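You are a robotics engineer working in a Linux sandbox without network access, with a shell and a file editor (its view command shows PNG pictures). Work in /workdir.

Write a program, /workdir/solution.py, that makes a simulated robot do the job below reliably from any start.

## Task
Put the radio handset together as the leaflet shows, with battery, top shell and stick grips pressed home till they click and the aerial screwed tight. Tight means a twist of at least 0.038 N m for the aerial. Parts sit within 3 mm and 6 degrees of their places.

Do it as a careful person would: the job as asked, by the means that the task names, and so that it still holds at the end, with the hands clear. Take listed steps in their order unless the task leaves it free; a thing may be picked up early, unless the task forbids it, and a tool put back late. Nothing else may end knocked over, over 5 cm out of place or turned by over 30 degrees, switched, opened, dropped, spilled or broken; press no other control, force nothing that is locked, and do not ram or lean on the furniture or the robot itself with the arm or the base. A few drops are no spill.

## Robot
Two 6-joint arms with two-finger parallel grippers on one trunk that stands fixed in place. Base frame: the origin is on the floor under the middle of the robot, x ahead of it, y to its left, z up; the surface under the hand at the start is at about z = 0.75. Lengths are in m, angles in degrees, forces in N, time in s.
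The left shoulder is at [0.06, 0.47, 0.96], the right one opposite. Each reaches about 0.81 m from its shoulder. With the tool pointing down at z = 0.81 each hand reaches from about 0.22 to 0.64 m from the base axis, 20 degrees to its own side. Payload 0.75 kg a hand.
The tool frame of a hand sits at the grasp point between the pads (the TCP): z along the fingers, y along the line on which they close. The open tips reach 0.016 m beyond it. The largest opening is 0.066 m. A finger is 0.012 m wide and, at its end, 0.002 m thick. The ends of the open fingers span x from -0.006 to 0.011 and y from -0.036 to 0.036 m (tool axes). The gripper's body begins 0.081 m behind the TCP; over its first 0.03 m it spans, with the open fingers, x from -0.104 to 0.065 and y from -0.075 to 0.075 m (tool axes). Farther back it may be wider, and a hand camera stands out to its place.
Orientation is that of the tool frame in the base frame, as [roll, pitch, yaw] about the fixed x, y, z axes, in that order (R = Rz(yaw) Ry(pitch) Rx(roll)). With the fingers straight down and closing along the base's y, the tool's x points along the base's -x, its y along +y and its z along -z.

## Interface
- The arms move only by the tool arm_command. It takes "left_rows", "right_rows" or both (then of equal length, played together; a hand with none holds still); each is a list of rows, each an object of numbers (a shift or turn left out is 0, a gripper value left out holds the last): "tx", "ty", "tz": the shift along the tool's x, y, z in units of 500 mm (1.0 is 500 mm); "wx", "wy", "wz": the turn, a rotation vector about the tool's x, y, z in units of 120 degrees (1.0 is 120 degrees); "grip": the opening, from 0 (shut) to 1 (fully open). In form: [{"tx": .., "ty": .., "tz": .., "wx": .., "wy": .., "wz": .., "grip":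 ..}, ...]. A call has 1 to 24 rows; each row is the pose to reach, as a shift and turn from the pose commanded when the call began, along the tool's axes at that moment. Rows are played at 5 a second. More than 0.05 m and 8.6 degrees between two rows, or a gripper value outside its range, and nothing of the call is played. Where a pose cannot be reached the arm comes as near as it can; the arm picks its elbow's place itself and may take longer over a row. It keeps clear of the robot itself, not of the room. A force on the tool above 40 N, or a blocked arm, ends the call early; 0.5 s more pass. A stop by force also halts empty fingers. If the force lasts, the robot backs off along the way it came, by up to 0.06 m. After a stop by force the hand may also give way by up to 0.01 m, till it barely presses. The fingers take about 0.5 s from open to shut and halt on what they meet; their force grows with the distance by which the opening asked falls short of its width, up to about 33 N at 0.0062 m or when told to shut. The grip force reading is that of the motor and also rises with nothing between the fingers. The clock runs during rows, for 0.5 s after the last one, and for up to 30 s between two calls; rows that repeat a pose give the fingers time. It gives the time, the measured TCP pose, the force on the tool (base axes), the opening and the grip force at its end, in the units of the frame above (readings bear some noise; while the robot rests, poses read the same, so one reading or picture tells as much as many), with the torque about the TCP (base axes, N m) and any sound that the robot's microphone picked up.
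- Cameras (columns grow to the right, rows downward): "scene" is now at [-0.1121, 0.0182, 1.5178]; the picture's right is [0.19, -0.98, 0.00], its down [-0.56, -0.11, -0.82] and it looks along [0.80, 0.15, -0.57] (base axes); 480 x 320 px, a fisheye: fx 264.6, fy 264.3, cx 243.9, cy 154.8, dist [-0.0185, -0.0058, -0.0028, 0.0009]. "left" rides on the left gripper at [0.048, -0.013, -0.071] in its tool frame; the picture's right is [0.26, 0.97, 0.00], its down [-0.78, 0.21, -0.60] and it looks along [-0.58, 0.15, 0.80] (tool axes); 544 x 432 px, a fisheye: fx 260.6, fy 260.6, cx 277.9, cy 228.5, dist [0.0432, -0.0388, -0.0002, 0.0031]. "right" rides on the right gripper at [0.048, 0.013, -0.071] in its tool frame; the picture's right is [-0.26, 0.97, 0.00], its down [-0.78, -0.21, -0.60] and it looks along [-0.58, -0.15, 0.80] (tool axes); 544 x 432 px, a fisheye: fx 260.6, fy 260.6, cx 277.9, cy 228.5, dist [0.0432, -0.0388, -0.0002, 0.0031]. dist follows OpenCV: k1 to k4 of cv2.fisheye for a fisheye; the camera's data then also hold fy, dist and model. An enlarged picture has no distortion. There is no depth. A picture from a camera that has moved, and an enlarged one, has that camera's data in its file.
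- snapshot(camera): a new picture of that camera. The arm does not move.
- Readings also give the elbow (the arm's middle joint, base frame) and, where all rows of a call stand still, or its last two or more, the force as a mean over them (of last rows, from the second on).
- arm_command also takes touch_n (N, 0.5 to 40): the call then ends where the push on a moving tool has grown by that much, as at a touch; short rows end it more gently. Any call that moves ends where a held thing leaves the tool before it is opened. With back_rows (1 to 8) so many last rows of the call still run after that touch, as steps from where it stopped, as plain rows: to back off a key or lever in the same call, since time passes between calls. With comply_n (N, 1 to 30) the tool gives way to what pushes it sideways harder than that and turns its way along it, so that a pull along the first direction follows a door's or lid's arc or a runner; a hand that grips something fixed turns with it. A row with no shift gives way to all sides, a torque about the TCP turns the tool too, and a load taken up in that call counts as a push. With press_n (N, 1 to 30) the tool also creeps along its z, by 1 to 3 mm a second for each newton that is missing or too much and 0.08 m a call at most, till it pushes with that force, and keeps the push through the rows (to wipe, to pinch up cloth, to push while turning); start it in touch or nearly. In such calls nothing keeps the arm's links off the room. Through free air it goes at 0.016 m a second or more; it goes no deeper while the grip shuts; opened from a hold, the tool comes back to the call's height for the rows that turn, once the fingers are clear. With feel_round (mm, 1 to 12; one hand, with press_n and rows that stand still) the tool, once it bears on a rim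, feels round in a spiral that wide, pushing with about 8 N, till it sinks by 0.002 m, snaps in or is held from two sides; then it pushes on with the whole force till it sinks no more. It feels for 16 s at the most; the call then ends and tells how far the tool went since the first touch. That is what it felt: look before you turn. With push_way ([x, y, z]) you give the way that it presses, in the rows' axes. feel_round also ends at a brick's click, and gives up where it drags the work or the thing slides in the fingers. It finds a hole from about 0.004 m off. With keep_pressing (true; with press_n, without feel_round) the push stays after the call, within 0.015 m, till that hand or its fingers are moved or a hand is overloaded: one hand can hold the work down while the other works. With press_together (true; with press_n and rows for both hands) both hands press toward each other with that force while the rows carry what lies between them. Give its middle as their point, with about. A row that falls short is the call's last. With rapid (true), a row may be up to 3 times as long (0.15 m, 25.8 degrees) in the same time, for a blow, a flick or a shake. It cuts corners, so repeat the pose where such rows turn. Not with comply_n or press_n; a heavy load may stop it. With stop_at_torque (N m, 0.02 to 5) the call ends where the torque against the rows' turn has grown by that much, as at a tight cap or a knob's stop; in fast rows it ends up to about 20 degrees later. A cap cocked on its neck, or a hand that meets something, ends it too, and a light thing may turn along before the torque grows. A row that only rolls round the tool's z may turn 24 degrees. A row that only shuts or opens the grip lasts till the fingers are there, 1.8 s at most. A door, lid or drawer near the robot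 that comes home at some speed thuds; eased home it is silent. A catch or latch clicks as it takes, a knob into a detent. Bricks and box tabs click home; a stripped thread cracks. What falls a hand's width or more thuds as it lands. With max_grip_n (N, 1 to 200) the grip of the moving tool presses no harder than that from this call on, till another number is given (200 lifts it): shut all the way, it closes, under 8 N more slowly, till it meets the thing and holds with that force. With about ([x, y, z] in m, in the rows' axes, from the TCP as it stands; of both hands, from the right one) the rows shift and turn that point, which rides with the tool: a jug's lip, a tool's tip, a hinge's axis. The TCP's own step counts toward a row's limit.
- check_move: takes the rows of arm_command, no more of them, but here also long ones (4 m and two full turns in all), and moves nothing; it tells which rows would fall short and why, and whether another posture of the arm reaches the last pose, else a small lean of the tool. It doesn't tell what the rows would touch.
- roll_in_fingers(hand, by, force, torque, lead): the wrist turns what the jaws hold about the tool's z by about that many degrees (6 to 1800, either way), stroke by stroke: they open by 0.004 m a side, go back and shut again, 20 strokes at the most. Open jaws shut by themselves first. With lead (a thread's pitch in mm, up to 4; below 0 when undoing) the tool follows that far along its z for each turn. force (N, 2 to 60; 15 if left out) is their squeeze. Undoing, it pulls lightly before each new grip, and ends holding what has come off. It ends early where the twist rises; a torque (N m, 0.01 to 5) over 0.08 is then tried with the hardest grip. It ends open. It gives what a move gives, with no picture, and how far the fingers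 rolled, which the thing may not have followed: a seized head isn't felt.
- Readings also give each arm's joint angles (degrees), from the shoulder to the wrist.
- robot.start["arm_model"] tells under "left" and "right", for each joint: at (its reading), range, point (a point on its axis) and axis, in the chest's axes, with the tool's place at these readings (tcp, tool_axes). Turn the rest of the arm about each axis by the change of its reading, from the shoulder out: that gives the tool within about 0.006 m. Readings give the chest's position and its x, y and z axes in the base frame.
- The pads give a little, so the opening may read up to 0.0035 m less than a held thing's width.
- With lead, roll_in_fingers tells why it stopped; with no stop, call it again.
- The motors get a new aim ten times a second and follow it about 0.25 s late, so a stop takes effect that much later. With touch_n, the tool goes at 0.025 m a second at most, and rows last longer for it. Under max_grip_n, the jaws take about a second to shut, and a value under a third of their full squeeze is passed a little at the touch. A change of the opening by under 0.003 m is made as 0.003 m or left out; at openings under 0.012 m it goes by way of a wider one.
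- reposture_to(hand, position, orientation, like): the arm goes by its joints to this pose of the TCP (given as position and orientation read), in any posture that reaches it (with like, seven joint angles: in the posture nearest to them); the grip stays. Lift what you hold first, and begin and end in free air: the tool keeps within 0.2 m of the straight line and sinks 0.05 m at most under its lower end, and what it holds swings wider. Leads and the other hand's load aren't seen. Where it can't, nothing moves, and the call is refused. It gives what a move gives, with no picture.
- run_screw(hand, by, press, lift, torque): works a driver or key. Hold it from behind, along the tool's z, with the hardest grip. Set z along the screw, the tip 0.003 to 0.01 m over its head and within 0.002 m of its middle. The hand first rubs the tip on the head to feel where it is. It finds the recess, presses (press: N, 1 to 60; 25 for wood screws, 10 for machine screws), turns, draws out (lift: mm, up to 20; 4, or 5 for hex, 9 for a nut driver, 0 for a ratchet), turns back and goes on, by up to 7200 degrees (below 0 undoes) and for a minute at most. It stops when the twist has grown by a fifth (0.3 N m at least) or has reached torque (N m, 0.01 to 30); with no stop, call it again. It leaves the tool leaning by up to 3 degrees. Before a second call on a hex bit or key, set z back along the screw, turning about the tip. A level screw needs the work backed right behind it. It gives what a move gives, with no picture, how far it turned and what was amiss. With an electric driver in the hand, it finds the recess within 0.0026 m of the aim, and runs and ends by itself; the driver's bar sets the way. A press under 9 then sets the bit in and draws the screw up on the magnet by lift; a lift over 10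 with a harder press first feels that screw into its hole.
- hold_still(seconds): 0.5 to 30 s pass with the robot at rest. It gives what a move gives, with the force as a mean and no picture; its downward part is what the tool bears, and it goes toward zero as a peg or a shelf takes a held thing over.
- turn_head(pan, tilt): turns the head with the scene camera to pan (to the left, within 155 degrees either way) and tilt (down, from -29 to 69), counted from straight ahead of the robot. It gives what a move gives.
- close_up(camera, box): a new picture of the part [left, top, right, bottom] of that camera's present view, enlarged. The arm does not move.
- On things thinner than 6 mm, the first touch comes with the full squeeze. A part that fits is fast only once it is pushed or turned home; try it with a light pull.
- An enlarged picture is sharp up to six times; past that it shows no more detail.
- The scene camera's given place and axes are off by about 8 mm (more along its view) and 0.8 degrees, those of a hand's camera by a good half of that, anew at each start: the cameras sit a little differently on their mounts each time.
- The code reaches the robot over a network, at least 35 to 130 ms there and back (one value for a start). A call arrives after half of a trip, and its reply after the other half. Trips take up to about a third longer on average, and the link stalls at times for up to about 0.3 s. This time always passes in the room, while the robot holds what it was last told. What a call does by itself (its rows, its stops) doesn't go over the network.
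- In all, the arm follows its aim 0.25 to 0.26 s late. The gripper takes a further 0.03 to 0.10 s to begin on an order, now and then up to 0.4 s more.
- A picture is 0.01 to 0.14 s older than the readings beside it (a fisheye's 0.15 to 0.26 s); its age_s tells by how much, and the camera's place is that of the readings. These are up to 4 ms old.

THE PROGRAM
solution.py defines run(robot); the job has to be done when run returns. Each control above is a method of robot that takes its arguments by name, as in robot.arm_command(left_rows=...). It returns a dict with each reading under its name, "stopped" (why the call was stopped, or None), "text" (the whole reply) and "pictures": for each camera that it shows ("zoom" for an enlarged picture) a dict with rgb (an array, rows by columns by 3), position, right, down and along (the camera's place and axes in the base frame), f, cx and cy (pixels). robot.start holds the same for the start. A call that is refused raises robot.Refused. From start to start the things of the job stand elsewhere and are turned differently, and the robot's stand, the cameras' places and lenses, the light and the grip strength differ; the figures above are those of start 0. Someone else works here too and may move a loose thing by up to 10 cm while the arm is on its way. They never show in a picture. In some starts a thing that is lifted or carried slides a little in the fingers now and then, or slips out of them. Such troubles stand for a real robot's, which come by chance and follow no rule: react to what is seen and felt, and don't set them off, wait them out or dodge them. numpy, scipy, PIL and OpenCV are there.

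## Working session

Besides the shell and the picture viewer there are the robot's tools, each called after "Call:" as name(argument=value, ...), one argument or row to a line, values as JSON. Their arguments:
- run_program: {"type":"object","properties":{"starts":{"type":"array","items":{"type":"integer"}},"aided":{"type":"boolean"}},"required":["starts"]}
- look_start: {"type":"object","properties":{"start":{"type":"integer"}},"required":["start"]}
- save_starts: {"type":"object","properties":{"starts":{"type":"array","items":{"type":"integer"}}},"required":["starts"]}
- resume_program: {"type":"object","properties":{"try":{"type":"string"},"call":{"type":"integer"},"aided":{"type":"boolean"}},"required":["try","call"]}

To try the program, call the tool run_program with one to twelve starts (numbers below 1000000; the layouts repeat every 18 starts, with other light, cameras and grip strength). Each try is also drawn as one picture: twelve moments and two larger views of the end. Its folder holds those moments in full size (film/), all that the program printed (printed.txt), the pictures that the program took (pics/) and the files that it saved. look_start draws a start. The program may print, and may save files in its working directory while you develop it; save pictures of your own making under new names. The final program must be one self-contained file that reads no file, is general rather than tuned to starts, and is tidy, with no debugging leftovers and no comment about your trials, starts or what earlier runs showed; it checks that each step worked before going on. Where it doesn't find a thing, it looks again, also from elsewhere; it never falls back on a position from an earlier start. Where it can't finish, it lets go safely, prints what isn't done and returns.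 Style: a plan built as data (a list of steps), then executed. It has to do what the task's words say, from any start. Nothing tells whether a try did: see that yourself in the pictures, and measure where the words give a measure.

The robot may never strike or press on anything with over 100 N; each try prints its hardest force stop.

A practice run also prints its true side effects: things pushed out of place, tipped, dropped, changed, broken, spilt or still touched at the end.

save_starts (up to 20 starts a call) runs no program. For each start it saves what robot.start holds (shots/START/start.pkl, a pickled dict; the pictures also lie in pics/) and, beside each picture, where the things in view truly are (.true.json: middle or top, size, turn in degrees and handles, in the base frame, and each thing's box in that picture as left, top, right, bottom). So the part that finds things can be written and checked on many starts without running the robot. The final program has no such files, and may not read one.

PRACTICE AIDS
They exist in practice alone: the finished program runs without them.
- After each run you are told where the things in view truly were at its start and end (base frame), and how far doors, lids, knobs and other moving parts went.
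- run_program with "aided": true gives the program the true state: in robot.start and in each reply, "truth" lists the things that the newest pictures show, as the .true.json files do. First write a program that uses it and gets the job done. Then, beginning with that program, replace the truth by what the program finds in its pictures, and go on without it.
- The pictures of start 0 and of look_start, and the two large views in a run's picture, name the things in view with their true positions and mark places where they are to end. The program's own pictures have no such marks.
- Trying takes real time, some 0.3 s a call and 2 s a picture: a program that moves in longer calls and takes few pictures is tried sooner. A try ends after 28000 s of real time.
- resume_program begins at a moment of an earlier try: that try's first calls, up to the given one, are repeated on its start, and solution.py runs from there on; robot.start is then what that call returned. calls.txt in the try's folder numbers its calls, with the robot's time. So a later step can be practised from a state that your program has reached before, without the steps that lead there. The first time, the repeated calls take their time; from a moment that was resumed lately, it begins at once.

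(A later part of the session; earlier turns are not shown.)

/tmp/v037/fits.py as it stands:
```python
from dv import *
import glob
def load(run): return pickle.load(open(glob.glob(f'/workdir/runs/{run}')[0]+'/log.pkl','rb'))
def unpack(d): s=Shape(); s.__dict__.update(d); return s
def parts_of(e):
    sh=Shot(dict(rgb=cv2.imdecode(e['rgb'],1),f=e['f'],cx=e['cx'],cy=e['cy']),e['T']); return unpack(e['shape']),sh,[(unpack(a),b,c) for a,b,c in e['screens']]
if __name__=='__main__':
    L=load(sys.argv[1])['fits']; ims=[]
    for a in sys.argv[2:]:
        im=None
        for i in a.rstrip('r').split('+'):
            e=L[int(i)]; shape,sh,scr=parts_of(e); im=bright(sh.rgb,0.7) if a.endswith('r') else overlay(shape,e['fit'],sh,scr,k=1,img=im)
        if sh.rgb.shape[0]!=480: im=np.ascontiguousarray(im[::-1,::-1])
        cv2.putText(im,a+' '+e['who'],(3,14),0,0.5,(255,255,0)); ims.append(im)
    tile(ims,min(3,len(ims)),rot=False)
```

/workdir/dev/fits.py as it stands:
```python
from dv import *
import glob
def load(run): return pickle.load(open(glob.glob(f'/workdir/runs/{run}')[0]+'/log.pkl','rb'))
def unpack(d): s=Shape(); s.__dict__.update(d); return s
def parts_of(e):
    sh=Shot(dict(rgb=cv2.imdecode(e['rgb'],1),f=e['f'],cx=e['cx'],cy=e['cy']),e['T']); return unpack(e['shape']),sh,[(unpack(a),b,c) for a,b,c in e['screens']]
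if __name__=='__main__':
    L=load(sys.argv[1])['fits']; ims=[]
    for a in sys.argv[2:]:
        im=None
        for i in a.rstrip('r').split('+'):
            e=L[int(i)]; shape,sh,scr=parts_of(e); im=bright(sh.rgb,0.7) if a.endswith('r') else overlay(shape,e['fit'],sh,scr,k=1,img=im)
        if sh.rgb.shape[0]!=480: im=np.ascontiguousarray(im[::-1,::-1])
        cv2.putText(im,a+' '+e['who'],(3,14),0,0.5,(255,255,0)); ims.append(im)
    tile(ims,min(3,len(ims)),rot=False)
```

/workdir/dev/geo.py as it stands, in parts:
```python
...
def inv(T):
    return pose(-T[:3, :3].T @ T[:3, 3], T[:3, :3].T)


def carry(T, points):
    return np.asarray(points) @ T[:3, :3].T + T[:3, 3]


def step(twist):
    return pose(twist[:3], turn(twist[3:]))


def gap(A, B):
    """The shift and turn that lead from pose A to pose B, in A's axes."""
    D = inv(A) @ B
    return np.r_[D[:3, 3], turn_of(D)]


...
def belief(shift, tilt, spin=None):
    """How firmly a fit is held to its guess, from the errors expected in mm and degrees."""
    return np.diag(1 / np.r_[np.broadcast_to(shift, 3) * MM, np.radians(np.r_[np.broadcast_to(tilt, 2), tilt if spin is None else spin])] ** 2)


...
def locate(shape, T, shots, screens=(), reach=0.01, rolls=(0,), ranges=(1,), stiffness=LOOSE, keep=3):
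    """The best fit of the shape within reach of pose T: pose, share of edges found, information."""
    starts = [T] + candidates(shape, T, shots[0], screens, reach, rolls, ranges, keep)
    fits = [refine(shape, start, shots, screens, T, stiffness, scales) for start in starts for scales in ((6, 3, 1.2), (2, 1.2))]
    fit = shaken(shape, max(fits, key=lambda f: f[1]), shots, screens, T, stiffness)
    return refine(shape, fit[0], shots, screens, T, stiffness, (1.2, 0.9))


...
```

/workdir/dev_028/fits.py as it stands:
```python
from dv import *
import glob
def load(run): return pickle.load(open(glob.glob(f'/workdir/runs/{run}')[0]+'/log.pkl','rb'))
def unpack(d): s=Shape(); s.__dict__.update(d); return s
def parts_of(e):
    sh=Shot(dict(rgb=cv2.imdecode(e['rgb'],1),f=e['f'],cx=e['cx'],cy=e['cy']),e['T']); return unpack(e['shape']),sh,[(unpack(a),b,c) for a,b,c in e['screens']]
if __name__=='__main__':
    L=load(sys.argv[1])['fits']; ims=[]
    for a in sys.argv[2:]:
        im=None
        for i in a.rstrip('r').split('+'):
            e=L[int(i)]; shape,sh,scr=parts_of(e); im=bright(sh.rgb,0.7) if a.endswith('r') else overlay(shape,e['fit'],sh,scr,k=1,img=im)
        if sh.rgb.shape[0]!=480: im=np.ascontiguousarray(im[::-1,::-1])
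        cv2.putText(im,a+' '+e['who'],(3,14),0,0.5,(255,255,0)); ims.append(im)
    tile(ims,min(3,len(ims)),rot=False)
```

```bash
cd /workdir; grep -h find_fingers runs/0{35,36,37,38,39,40}_start*/log.txt | awk '{print $5}' | sort -n | tr '\n' ' '; echo; grep find_fingers runs/040_start*/log.txt | cut -c1-150; cd dev; cat zf.py; SZ=450 COLS=4 python3 zf.py 040_start511 2 2r 8 8r; cp /workdir/m.png /workdir/m2.png; SZ=450 COLS=4 python3 zf.py 040_start512 21 21r 2 2r
```

```text
0.44 0.51 0.87 0.88 0.89 0.91 0.91 0.91 0.91 0.92 0.92 0.92 0.92 0.92 0.92 0.92 0.92 0.92 0.93 0.93 0.93 0.93 0.93 0.93 0.93 0.93 0.93 0.93 0.94 0.94 0.94 0.94 0.94 0.94 0.94 0.94 0.94 0.94 0.94 0.94 0.94 0.94 0.94 0.94 0.95 0.95 0.95 0.95 0.95 0.95 0.95 0.95 0.95 0.95 0.95 0.95 0.95 0.95 0.95 0.95 0.95 0.95 0.95 0.96 0.96 0.96 0.96 0.96 0.96 0.96 0.96 0.96 0.96 0.96 0.96 0.96 0.96 0.96 0.96 0.96 0.96 0.96 0.96 0.97 0.97 0.97 0.97 0.97 0.97 0.97 0.98 
runs/040_start504/log.txt:  56.5   fit 2 find_fingers 0.95 [ 0.2  1.   0.7  0.2 -0.   0.3]
runs/040_start504/log.txt: 445.4   fit 113 find_fingers 0.96 [-4.1  0.2  1.4  0.2 -0.1  0.3]
runs/040_start505/log.txt:  63.3   fit 2 find_fingers 0.94 [-8.9  1.8 12.1 -0.  -0.2  0. ]
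runs/040_start505/log.txt: 343.9   fit 62 find_fingers 0.95 [-0.7  0.8 -1.2 -0.1 -0.4 -0.5]
runs/040_start506/log.txt:  65.6   fit 2 find_fingers 0.92 [ 3.4 -2.4  5.  -0.2 -0.   0.2]
runs/040_start506/log.txt: 286.6   fit 62 find_fingers 0.88 [ 7.7  1.8 -3.2 -0.3  0.2  0.3]
runs/040_start507/log.txt:  64.8   fit 2 find_fingers 0.94 [10.8 -5.8 -1.1  0.3 -0.3  0.2]
runs/040_start507/log.txt: 332.6   fit 67 find_fingers 0.93 [-5.1  2.7  3.  -0.1 -0.1 -0.2]
runs/040_start508/log.txt:  61.7   fit 2 find_fingers 0.94 [ 1.1 -2.3  2.7 -0.  -0.2  0. ]
runs/040_start508/log.txt: 626.6   fit 84 find_fingers 0.97 [ 4.2  2.5 -1.3  0.4 -0.4 -0.2]
runs/040_start509/log.txt:  57.7   fit 2 find_fingers 0.92 [-2.5 -1.   1.   0.2  0.2 -0. ]
runs/040_start509/log.txt: 277.1   fit 60 find_fingers 0.97 [ 5.4  2.3  2.5  0.4 -0.1 -0.3]
runs/040_start510/log.txt:  66.7   fit 2 find_fingers 0.93 [-6.2  1.7  1.2  0.1 -0.5 -0.5]
runs/040_start510/log.txt: 288.2   fit 46 find_fingers 0.92 [ 0.1 -1.1 -8.3 -0.1 -0.5 -0.1]
runs/040_start511/log.txt:  56.8   fit 2 find_fingers 0.51 [ 3.1 -1.3  6.3 -0.1 -0.2 -1.4]
runs/040_start512/log.txt:  64.1   fit 2 find_fingers 0.96 [-4.  -0.5  4.5  0.   0.  -0.2]
runs/040_start512/log.txt: 159.8   fit 21 find_fingers 0.44 [ 1.  -2.3 -1.6  0.  -0.5 -0.3]
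runs/040_start513/log.txt:  63.9   fit 2 find_fingers 0.94 [-2.6  0.  -0.  -0.2 -0.2  0.1]
runs/040_start513/log.txt: 287.0   fit 60 find_fingers 0.98 [-1.2 -0.4  1.8  0.1 -0.1  0.1]
runs/040_start514/log.txt:  61.2   fit 2 find_fingers 0.91 [ 7.5  2.2 -7.5  0.   0.2 -0.4]
runs/040_start514/log.txt: 284.0   fit 64 find_fingers 0.96 [-5.8  4.2 -1.8 -0.  -0.1 -0.4]
runs/040_start521/log.txt:  61.5   fit 2 find_fingers 0.95 [ 5.9 -0.3 -5.2 -0.1 -0.1 -0.1]
runs/040_start521/log.txt: 258.6   fit 54 find_fingers 0.97 [ 1.   3.9 -5.   0.3 -0.2  0.1]
from fits import *
import os; SZ=int(os.environ.get("SZ",300)); COLS=int(os.environ.get("COLS",6)); PADS=int(os.environ.get("PADS",40))
ims=[]
for a in sys.argv[1:]:
    if 'start' in a: L=load(a)['fits']; continue
    im=None
    for i in a.rstrip('r').split('+'):
        e=L[int(i)]; shape,sh,scr=parts_of(e); im=bright(sh.rgb,0.7,2) if a.endswith('r') else overlay(shape,e['fit'],sh,scr,k=2,img=im)
    px=seen_edges(shape,e['fit'],sh,scr)[2]*2
    if not len(px): px=np.array([[0,0],im.shape[1::-1]])
    lo=np.maximum(px.min(0)-PADS,0).astype(int); hi=(px.max(0)+PADS).astype(int); im=im[lo[1]:hi[1],lo[0]:hi[0]]
    k=SZ/max(im.shape); im=cv2.resize(im,None,fx=k,fy=k,interpolation=cv2.INTER_CUBIC if k>1 else cv2.INTER_AREA)
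    if sh.rgb.shape[0]!=480: im=np.ascontiguousarray(im[::-1,::-1])
    cv2.putText(im,a+' '+e['who']+' %.2f'%e['share'],(3,14),0,0.5,(255,255,0)); ims.append(im)
tile(ims,min(COLS,len(ims)),rot=False)
```

```bash
cd /workdir/dev; cat geo.py
```

```text
import collections
import contextlib
import functools
import itertools
import math
from dataclasses import dataclass, field

import cv2
import numpy as np
from scipy.optimize import least_squares
from scipy.spatial import ConvexHull
from scipy.spatial.transform import Rotation

MM = 0.001


# ---------------------------------------------------------------- poses

def pose(p=(0, 0, 0), R=None):
    T = np.eye(4)
    T[:3, 3] = p
    if R is not None:
        T[:3, :3] = R
    return T


def rpy(roll=0.0, pitch=0.0, yaw=0.0):
    return Rotation.from_euler("xyz", [roll, pitch, yaw], degrees=True).as_matrix()


def turn(vector):
    return Rotation.from_rotvec(vector).as_matrix()


def turn_of(R):
    return Rotation.from_matrix(R[:3, :3]).as_rotvec()


def inv(T):
    return pose(-T[:3, :3].T @ T[:3, 3], T[:3, :3].T)


def carry(T, points):
    return np.asarray(points) @ T[:3, :3].T + T[:3, 3]


def step(twist):
    return pose(twist[:3], turn(twist[3:]))


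def gap(A, B):
    """The shift and turn that lead from pose A to pose B, in A's axes."""
    D = inv(A) @ B
    return np.r_[D[:3, 3], turn_of(D)]


def unit(v):
    v = np.asarray(v, float)
    return v / np.maximum(np.linalg.norm(v, axis=-1, keepdims=True), 1e-12)


def shifted(T, offset):
    return pose(T[:3, 3] + offset, T[:3, :3])


def raised(T, height):
    return shifted(T, height * UP)


UP = np.array([0.0, 0.0, 1.0])
DOWN = rpy(180, 0, 180)


# ---------------------------------------------------------------- shapes

def outline(width, length, radius=0.0, centre=(0, 0), pieces=4):
    """Corners of a rectangle with rounded corners, counter-clockwise."""
    points = []
    for k, (sx, sy) in enumerate(((1, 1), (-1, 1), (-1, -1), (1, -1))):
        for a in np.radians(90 * k + np.linspace(0, 90, pieces + 1 if radius else 1)):
            points.append((sx * (width / 2 - radius) + radius * math.cos(a), sy * (length / 2 - radius) + radius * math.sin(a)))
    return np.array(points) + centre


def circle(radius, centre=(0, 0), pieces=24):
    a = np.linspace(0, 2 * np.pi, pieces, endpoint=False)
    return np.c_[np.cos(a), np.sin(a)] * radius + centre


def level(points, z):
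    return np.c_[points, np.full(len(points), z)]


class Shape:
    """The edges that a camera can find on a thing, and the convex solids that hide edges. Built in mm."""

    def __init__(self, spacing=1.5):
        self.spacing, self.freedoms = spacing, 6
        self.points, self.tangents = np.zeros((0, 3)), np.zeros((0, 3))
        self.rounds, self.solids, self.corners = np.zeros((0, 8)), [], []

    def line(self, a, b):
        a, b = np.array(a, float), np.array(b, float)
        n = max(1, int(np.linalg.norm(b - a) / self.spacing + 0.47))
        along = (np.arange(n)[:, None] + 0.5) / n
        self.points = np.r_[self.points, (a + along * (b - a)) * MM]
        self.tangents = np.r_[self.tangents, np.tile(unit(b - a), (n, 1))]

    def path(self, corners):
        for a, b in zip(corners[:-1], corners[1:]):
            self.line(a, b)

    def loop(self, corners, z):
        self.path(level(np.r_[corners, corners[:1]], z))

    def ring(self, radius, z, centre=(0, 0)):
        rim = circle(1.0, pieces=max(10, int(2 * np.pi * radius / self.spacing + 0.47)))
        self.points = np.r_[self.points, level(rim * radius + centre, z) * MM]
        self.tangents = np.r_[self.tangents, level(rim[:, ::-1] * (-1, 1), 0)]

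    def solid(self, corners):
        corners = np.array(corners, float) * MM
        self.corners.append(corners)
        self.solids.append(np.unique(ConvexHull(corners).equations.round(6), axis=0))

    def prism(self, corners, bottom, top, foot=True):
        self.solid(np.r_[level(corners, bottom), level(corners, top)])
        self.loop(corners, top)
        if foot:
            self.loop(corners, bottom)
        if len(corners) == 4:
            for x, y in corners:
                self.line((x, y, bottom), (x, y, top))

    def cone(self, a, b, first, last):
        """A round surface from a to b with these radii at its ends. Its outline depends on the view."""
        a, b = np.array(a, float), np.array(b, float)
        n = int(np.linalg.norm(b - a) / self.spacing + 0.47)
        along = (np.arange(n)[:, None] + 0.5) / max(n, 1)
        taper = (last - first) / np.linalg.norm(b - a)
        self.rounds = np.r_[self.rounds, np.c_[(a + along * (b - a)) * MM, np.tile(unit(b - a), (n, 1)),
                                               (first + along * (last - first)) * MM, np.full(n, taper)]]

    def turned(self, profile, centre=(0, 0), rings=None):
        """A round body from its (radius, height) corners, of which all or those listed in rings show as edges."""
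        for k, (r, z) in enumerate(profile):
            if rings is None or k in rings:
                self.ring(r, z, centre)
        for (r0, z0), (r1, z1) in zip(profile[:-1], profile[1:]):
            if z1 - z0 > 0.2:
                self.solid(np.r_[level(circle(r0, centre, 12), z0), level(circle(r1, centre, 12), z1)])
                self.cone((*centre, z0), (*centre, z1), r0, r1)

    def add(self, other, T):
        """Take in another shape that stands at pose T."""
        self.points = np.r_[self.points, carry(T, other.points)]
        self.tangents = np.r_[self.tangents, other.tangents @ T[:3, :3].T]
        middle, axis, sizes = np.split(other.rounds, [3, 6], axis=1)
        self.rounds = np.r_[self.rounds, np.c_[carry(T, middle), axis @ T[:3, :3].T, sizes]]
        self.corners += [carry(T, corners) for corners in other.corners]
        self.solids += [planes @ inv(T) for planes in other.solids]
        return self

    def edges(self, eye):
        """Edge points and tangents, with the outlines of the round surfaces as seen from eye."""
        middle, axis, radius, taper = np.split(self.rounds, [3, 6, 7], axis=1)
        height = ((eye - middle) * axis).sum(1, keepdims=True)
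        out = eye - middle - height * axis
        cosine = (radius + taper * height) / np.maximum(np.linalg.norm(out, axis=1, keepdims=True), 1e-9)
        keep = np.abs(cosine[:, 0]) < 0.98
        points, tangents = [self.points], [self.tangents]
        for sign in (1, -1):
            side = cosine * unit(out) + sign * np.sqrt(np.maximum(1 - cosine ** 2, 0)) * np.cross(axis, unit(out))
            points.append((middle + radius * side)[keep])
            tangents.append(unit(axis + taper * side)[keep])
        return np.concatenate(points), np.concatenate(tangents)

    def first_hits(self, eye, points, margin=0.0):
        """At what share of the way from eye to each point one of the solids, grown by margin, is met."""
        shares = np.full(len(points), np.inf)
        for planes in self.solids:
            start = planes[:, :3] @ eye + planes[:, 3] - margin
            slope = (points - eye) @ planes[:, :3].T
            at = -start / np.where(np.abs(slope) < 1e-12, 1e-12, slope)
            enter = np.where(slope < 0, at, 0).max(1)
            leave = np.where(slope >= 0, at, 1).min(1)
            shares = np.minimum(shares, np.where(enter < leave, enter, np.inf))
        return shares

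    def hides(self, eye, points, margin=-0.1 * MM):
        return self.first_hits(eye, points, margin) < 1


# ---------------------------------------------------------------- pictures

class Shot:
    """An enlarged picture with the pose of its camera (x right, y down, z along the view) and the colour it gives the board."""

    def __init__(self, picture, T=None, wood=None):
        self.rgb, self.wood = picture["rgb"], wood
        self.smooth = cv2.GaussianBlur(self.rgb.astype(np.float32), (0, 0), 0.9)
        self.f, self.centre = picture["f"], np.array([picture["cx"], picture["cy"]])
        self.T = camera_pose(picture) if T is None else T
        self.size = np.array(self.rgb.shape[1::-1])

    def project(self, points):
        local = carry(inv(self.T), points)
        return self.f * local[..., :2] / np.maximum(local[..., 2:], 1e-4) + self.centre

    def ray(self, pixel):
        pixel = np.asarray(pixel, float)
        local = np.concatenate([(pixel - self.centre) / self.f, np.ones_like(pixel[..., :1])], -1)
        return unit(local @ self.T[:3, :3].T)

    def on_level(self, pixel, z):
        ray = self.ray(pixel)
        return self.T[:3, 3] + ray * ((z - self.T[2, 3]) / ray[..., 2:])

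    def inside(self, pixels, border=3):
        return ((pixels > border) & (pixels < self.size - 1 - border)).all(-1)

    def sample(self, pixels):
        grid = pixels.astype(np.float32)
        return cv2.remap(self.smooth, grid[..., 0], grid[..., 1], cv2.INTER_LINEAR, borderMode=cv2.BORDER_REPLICATE)

    def edges_across(self, pixels, normals, reach, keep=4):
        """Offsets along the normals (px) and strengths of the clearest edges near each pixel."""
        offsets = np.arange(-reach - 2, reach + 3)
        across = pixels[:, None] + offsets[None, :, None] * normals[:, None]
        along = normals[:, None, ::-1] * (-1, 1)
        profile = sum(self.sample(across + k * along) for k in (-3, -1.5, 0, 1.5, 3)) / 5
        change = (profile[:, 2:] - profile[:, :-2]) / 2
        slope = np.sqrt((change ** 2).mean(-1) + 3 * change.var(-1))
        before, peak, after = slope[:, :-2], slope[:, 1:-1], slope[:, 2:]
        strength = np.where((peak > before) & (peak >= after), peak / (0.7 + 0.012 * profile[:, 2:-2].mean(-1)), 0)
        place = offsets[2:-2] + 0.5 * (before - after) / np.minimum(before - 2 * peak + after, -1e-6)
        best = np.argsort(-strength, 1)[:, :keep]
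        return np.take_along_axis(place, best, 1), np.take_along_axis(strength, best, 1)


def camera_pose(picture):
    axes = np.array([picture["right"], picture["down"], picture["along"]], float).T
    return pose(picture["position"], Rotation.from_matrix(axes).as_matrix())


def seen_edges(shape, T, shot, screens=()):
    """The shape's edge points in view: their indices, points, pixels and normals in the picture."""
    eye = carry(inv(T), shot.T[:3, 3])
    points, tangents = shape.edges(eye)
    world = carry(T, points)
    pixels = shot.project(world)
    along = shot.project(carry(T, points + 1e-4 * tangents)) - pixels
    depth = (world - shot.T[:3, 3]) @ shot.T[:3, 2]
    index = np.flatnonzero(shot.inside(pixels) & (depth > 0.02) & (np.linalg.norm(along, axis=1) * depth > 3e-5 * shot.f))
    index = index[~shape.hides(eye, points[index])]
    for other, place, margin in screens:
        index = index[~other.hides(carry(inv(place), shot.T[:3, 3]), carry(inv(place), world[index]), margin)]
    return index, points[index], pixels[index], unit(along[index])[:, ::-1] * (-1, 1)


def slopes(points, normals, T, shot):
    """How far each point moves along its normal (px) for a small shift and turn of the shape."""
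    local = inv(shot.T) @ T
    at = carry(local, points)
    push = np.c_[normals, -(normals * at[:, :2]).sum(1) / at[:, 2]] * (shot.f / at[:, 2:]) @ local[:3, :3]
    return np.c_[push, np.cross(points, push)]


def nearest_edges(miss, strength, scale):
    """For each point, the offset of its likeliest edge and how much to trust it."""
    trust = np.clip(strength - 1, 0, 3) / 3 * np.exp(-0.5 * (miss / scale) ** 2)
    pick = trust.argmax(1)[:, None]
    return np.take_along_axis(miss, pick, 1)[:, 0], np.take_along_axis(trust, pick, 1)[:, 0]


def belief(shift, tilt, spin=None):
    """How firmly a fit is held to its guess, from the errors expected in mm and degrees."""
    return np.diag(1 / np.r_[np.broadcast_to(shift, 3) * MM, np.radians(np.r_[np.broadcast_to(tilt, 2), tilt if spin is None else spin])] ** 2)


def about_vertical(stiffness, T):
    """A belief that is meant for the room's axes, in the axes of pose T."""
    axes = np.kron(np.eye(2), T[:3, :3])
    return axes.T @ stiffness @ axes


def across_sight(T, shot, shift):
    """A belief that lets a thing at pose T move across the line of sight alone, by about shift mm."""
    sight, stiffness = unit(carry(inv(T), shot.T[:3, 3])), belief(shift, 0.03)
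    stiffness[:3, :3] += np.outer(sight, sight) / (0.03 * MM) ** 2
    return stiffness


def slid(T, eye, rise):
    """The pose moved along the line of sight, so that it rises by this much."""
    sight = eye - T[:3, 3]
    return shifted(T, sight * rise / sight[2])


LOOSE = belief(30, 20)


def refine(shape, T, shots, screens=(), guess=None, stiffness=LOOSE, scales=(5, 2.5, 1.2, 0.8)):
    """Lay the shape's edges on the pictures' edges. Returns the pose, the share of edges found and the information."""
    guess = T if guess is None else guess
    share, information = 0.0, np.zeros((6, 6))
    for scale in scales:
        found = []
        for shot in shots:
            _, points, pixels, normals = seen_edges(shape, T, shot, screens)
            if len(points):
                found.append((shot, points, pixels, normals) + shot.edges_across(pixels, normals, int(2.5 * scale + 2)))
        if sum(len(f[1]) for f in found) < 12:
            return T, 0.0, np.zeros((6, 6))
        for _ in range(5):
            information, pull, trusts = np.zeros((6, 6)), np.zeros(6), []
            for shot, points, pixels, normals, place, strength in found:
                moved = ((shot.project(carry(T, points)) - pixels) * normals).sum(1)
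                miss, trust = nearest_edges(place - moved[:, None], strength, scale)
                J = slopes(points, normals, T, shot)
                weighted = J.T * trust / (2 * scale) ** 2
                information += weighted @ J
                pull += weighted @ miss
                trusts.append(trust)
            n = shape.freedoms
            change = np.linalg.solve((information + stiffness)[:n, :n], (pull + stiffness @ gap(T, guess))[:n])
            T = T @ step(np.r_[change, np.zeros(6 - n)])
        share = np.concatenate(trusts).mean()
    return T, share, information


@functools.lru_cache(4)
def edge_maps(shot, shrink):
    """Edge strength of the shrunken picture for eight directions."""
    small = cv2.resize(shot.smooth, None, fx=1 / shrink, fy=1 / shrink, interpolation=cv2.INTER_AREA)
    gx, gy = (cv2.Sobel(small, cv2.CV_32F, dx, 1 - dx) / 8 for dx in (1, 0))
    floor = 1.0 + 0.03 * cv2.blur(small.mean(-1), (3, 3))
    maps = []
    for a in np.arange(8) * np.pi / 8:
        across, along = (np.sqrt((g ** 2).mean(-1) + 3 * g.var(-1)) for g in (gx * math.cos(a) + gy * math.sin(a), gy * math.cos(a) - gx * math.sin(a)))
        strength = np.clip((across - 1.5 * along) / floor - 0.3, 0, 1).astype(np.float32)
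        maps.append(cv2.GaussianBlur(strength, (0, 0), 0.8) - 0.6 * cv2.GaussianBlur(strength, (0, 0), 4))
    return maps


def directions(normals):
    return np.round(np.arctan2(normals[:, 1], normals[:, 0]) * 8 / np.pi).astype(int) % 8


def candidates(shape, T, shot, screens, reach, rolls=(0,), ranges=(1,), keep=3):
    """Poses within reach (m) across the line of sight at which the shape's edges fall on edges of the picture."""
    eye = shot.T[:3, 3]
    _, points, pixels, _ = seen_edges(shape, T, shot, screens)
    if len(points) < 12:
        return []
    middle = carry(T, points.mean(0))
    sight, distance = unit(middle - eye), np.linalg.norm(middle - eye)
    shrink = int(np.clip(np.ptp(pixels, axis=0).max() / 110, 1, 4))
    r = int(min(reach * shot.f / distance, 200) / shrink) + 1
    maps = [np.pad(m, r + 1) for m in edge_maps(shot, shrink)]
    peaks = []
    for roll in rolls:
        for factor in ranges:
            trial = pose(eye + (middle - eye) * factor, turn(sight * math.radians(roll))) @ pose(-middle) @ T
            _, points, pixels, normals = seen_edges(shape, trial, shot, screens)
            every = max(1, len(points) // 250)
            cells = np.round((pixels[::every] + 0.5) / shrink - 0.5).astype(int)
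            score = np.zeros((2 * r + 1, 2 * r + 1), np.float32)
            for (u, v), b in zip(cells, directions(normals[::every])):
                score += maps[b][v + 1:v + 2 * r + 2, u + 1:u + 2 * r + 2]
            score /= max(len(cells), 12)
            tops = np.argwhere((score == cv2.dilate(score, np.ones((5, 5)))) & (score > max(0.7 * score.max(), 0)))
            peaks += [(score[v, u], trial, (np.array([u, v]) - r) * shrink) for v, u in tops]
    poses = []
    for _, trial, shift in sorted(peaks, key=lambda p: -p[0]):
        at = carry(trial, carry(inv(T), middle))
        moved = shifted(trial, eye + shot.ray(shot.project(at) + shift) * np.linalg.norm(at - eye) - at)
        if all(np.linalg.norm(gap(moved, other) * (1, 1, 1, 0.03, 0.03, 0.03)) > 0.0015 for other in poses):
            poses.append(moved)
        if len(poses) == keep:
            break
    return poses


def shaken(shape, fit, shots, screens, guess, stiffness):
    """The best of a fit and of fits begun beside it, in the directions that the pictures tell least about."""
    T, _, information = fit
    size = np.r_[1, 1, 1, [1 / np.ptp(shape.points, axis=0).max()] * 3]
    locked = np.diag(1e12 * (np.arange(6) >= shape.freedoms))
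    values, ways = np.linalg.eigh((information + stiffness + locked) * np.outer(size, size))
    spread = math.sqrt(sum(len(seen_edges(shape, T, shot, screens)[0]) for shot in shots))
    nudges = [sign * min(spread / math.sqrt(value), 0.008) * way * size for value, way in zip(values[:3], ways.T) for sign in (1, -1)]
    return max([fit] + [refine(shape, T @ step(n), shots, screens, guess, stiffness, (2, 1.2)) for n in nudges], key=lambda f: f[1])


def locate(shape, T, shots, screens=(), reach=0.01, rolls=(0,), ranges=(1,), stiffness=LOOSE, keep=3):
    """The best fit of the shape within reach of pose T: pose, share of edges found, information."""
    starts = [T] + candidates(shape, T, shots[0], screens, reach, rolls, ranges, keep)
    fits = [refine(shape, start, shots, screens, T, stiffness, scales) for start in starts for scales in ((6, 3, 1.2), (2, 1.2))]
    fit = shaken(shape, max(fits, key=lambda f: f[1]), shots, screens, T, stiffness)
    return refine(shape, fit[0], shots, screens, T, stiffness, (1.2, 0.9))


def sweep(shape, shot, xs, ys, z, yaws):
    """The pose on a level grid at which the shape's edges fall best on those of the picture."""
    maps, spots = np.array(edge_maps(shot, 2)), np.array([(x, y, z) for x in xs for y in ys])
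    best = []
    for yaw in yaws:
        R = rpy(yaw=yaw)
        _, points, _, normals = seen_edges(shape, pose(spots.mean(0), R), shot)
        cells = np.clip((shot.project(points @ R.T + spots[:, None]) + 0.5) / 2, 0, np.array(maps.shape[:0:-1]) - 1).astype(int)
        score = maps[directions(normals), cells[..., 1], cells[..., 0]].mean(1)
        best.append((score.max(), pose(spots[score.argmax()], R)))
    return max(best, key=lambda b: b[0])[1]
```

View /workdir/m2.png

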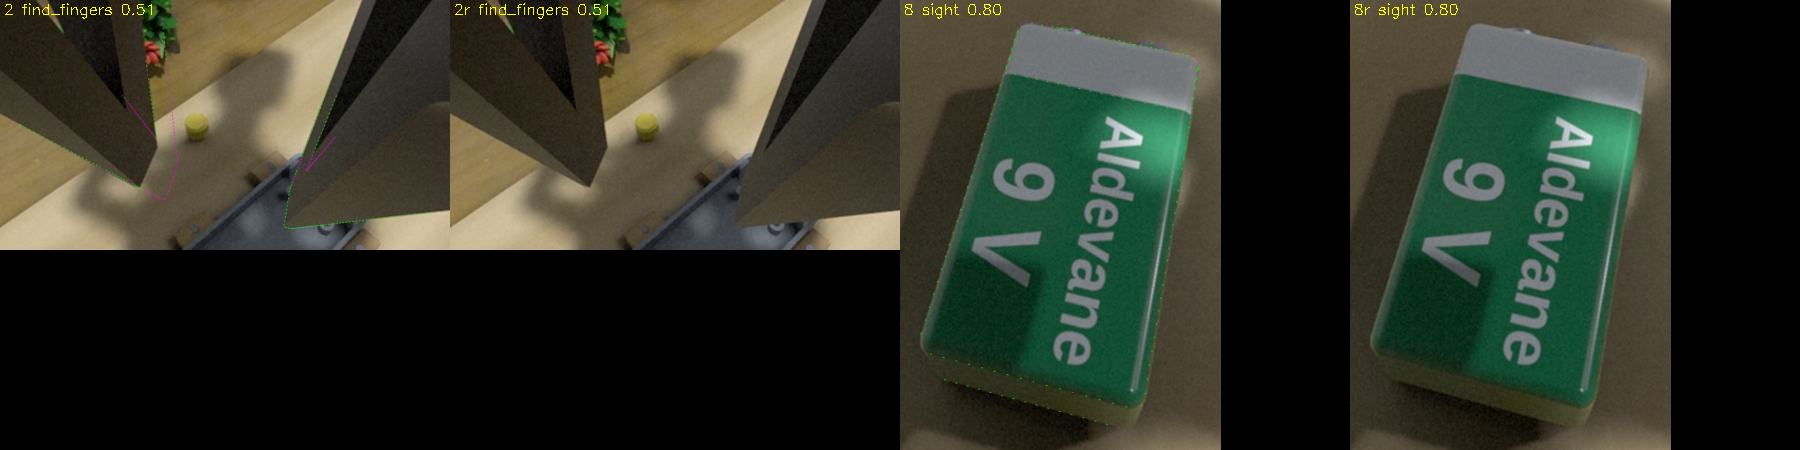

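View /workdir/m.png

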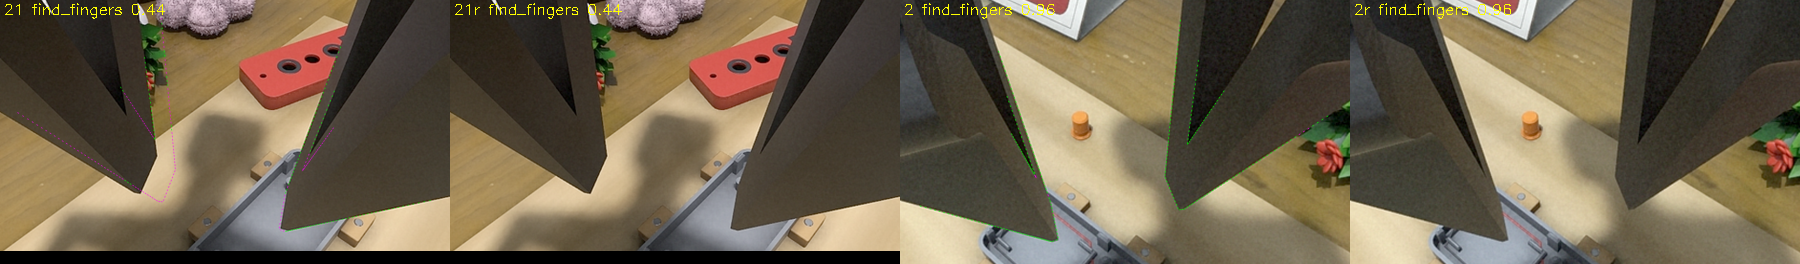

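```bash
cd /workdir/dev; cat fits.py; cat > t60.py <<'E'
from fits import *
import glob,time,sys
rng=np.random.default_rng(0)
E=[]
for f in sorted(glob.glob('/workdir/runs/0[34][05-9]_start*/log.pkl')):
    try: L=pickle.load(open(f,'rb'))['fits']
    except Exception: continue
    E+=[(f.split('/')[3],e) for e in L if e['who']=='find_fingers']
pickle.dump(E,open('/tmp/fingers.pkl','wb')); print(len(E))
for n,e in E:
    if e['share']<0.8:
        shape,sh,scr=parts_of(e); t=time.time()
        r=locate(shape,e['guess'],[sh],reach=0.016,ranges=np.arange(0.76,1.25,0.04),stiffness=belief(8,0.4),keep=5)
        print(n,'%.2f'%r[1],gap(e['guess'],r[0])*([1e3]*3+[57.3]*3),time.time()-t)
d=np.array([carry(inv(e['T']),e['fit'][:3,3])-carry(inv(e['T']),e['guess'][:3,3]) for n,e in E if e['share']>0.8])*1e3
print(d.std(0),np.abs(d).max(0))
E
python3 t60.py
```

```text
from dv import *
import glob
def load(run): return pickle.load(open(glob.glob(f'/workdir/runs/{run}')[0]+'/log.pkl','rb'))
def unpack(d): s=Shape(); s.__dict__.update(d); return s
def parts_of(e):
    sh=Shot(dict(rgb=cv2.imdecode(e['rgb'],1),f=e['f'],cx=e['cx'],cy=e['cy']),e['T']); return unpack(e['shape']),sh,[(unpack(a),b,c) for a,b,c in e['screens']]
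if __name__=='__main__':
    L=load(sys.argv[1])['fits']; ims=[]
    for a in sys.argv[2:]:
        im=None
        for i in a.rstrip('r').split('+'):
            e=L[int(i)]; shape,sh,scr=parts_of(e); im=bright(sh.rgb,0.7) if a.endswith('r') else overlay(shape,e['fit'],sh,scr,k=1,img=im)
        if sh.rgb.shape[0]!=480: im=np.ascontiguousarray(im[::-1,::-1])
        cv2.putText(im,a+' '+e['who'],(3,14),0,0.5,(255,255,0)); ims.append(im)
    tile(ims,min(3,len(ims)),rot=False)
97
040_start511 0.92 [  9.4057  -0.6968 -11.9098  -0.0918   0.0476   0.2315] 0.25004100799560547
040_start512 0.95 [  7.9005  -1.6847 -17.2272   0.3092  -0.6474   0.169 ] 0.23237895965576172
[2.6028 3.1551 5.1617] [ 6.5621  9.9999 15.1311]
```

```bash
cd /workdir/dev; cat > t61.py <<'E'
from fits import *
import time
rng=np.random.default_rng(0)
E=pickle.load(open('/tmp/fingers.pkl','rb'))
res={'old':[], 'new':[]}
for n,e in E:
    shape,sh,scr=parts_of(e)
    if e['share']<0.8: continue
    for k in range(4):
        d=np.r_[rng.normal(size=3)*[0.0045,0.0045,0.010],rng.normal(size=3)*0.008]
        guess=sh.T@step(d)@inv(sh.T)@e['fit']
        for name,kw in (('old',dict(reach=0.012,stiffness=belief(5,0.4))),('new',dict(reach=0.018,ranges=np.linspace(0.7,1.3,16),stiffness=belief(8,0.4),keep=6))):
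            r=locate(shape,guess,[sh],**kw); err=np.linalg.norm(gap(e['fit'],r[0])[:3])*1e3
            res[name].append((r[1],err,d[2]*1e3))
for k,v in res.items():
    v=np.array(v); bad=v[:,1]>1.0
    print(k,len(v),'bad',bad.sum(),'min good share',v[~bad,0].min(),'median err',np.median(v[:,1])); print(v[bad].round(2)[:15])
E
python3 t61.py
```

```text
old 380 bad 31 min good share 0.8704186173615246 median err 0.05943527441322646
[[  0.5   17.92 -19.02]
 [  0.5   17.25 -17.69]
 [  0.51  26.9  -29.36]
 [  0.54  25.03 -25.06]
 [  0.56  26.02 -17.13]
 [  0.43  19.9   18.51]
 [  0.41  16.    13.75]
 [  0.57   9.71 -11.54]
 [  0.51  22.76  22.27]
 [  0.55  10.31  28.49]
 [  0.43  18.73 -17.41]
 [  0.51  16.12 -19.6 ]
 [  0.52  23.38  19.77]
 [  0.51  18.28  17.15]
 [  0.46  19.15  15.89]]
new 380 bad 1 min good share 0.8706669320880267 median err 0.04336138269831067
[[  0.48  18.61 -31.15]]
```

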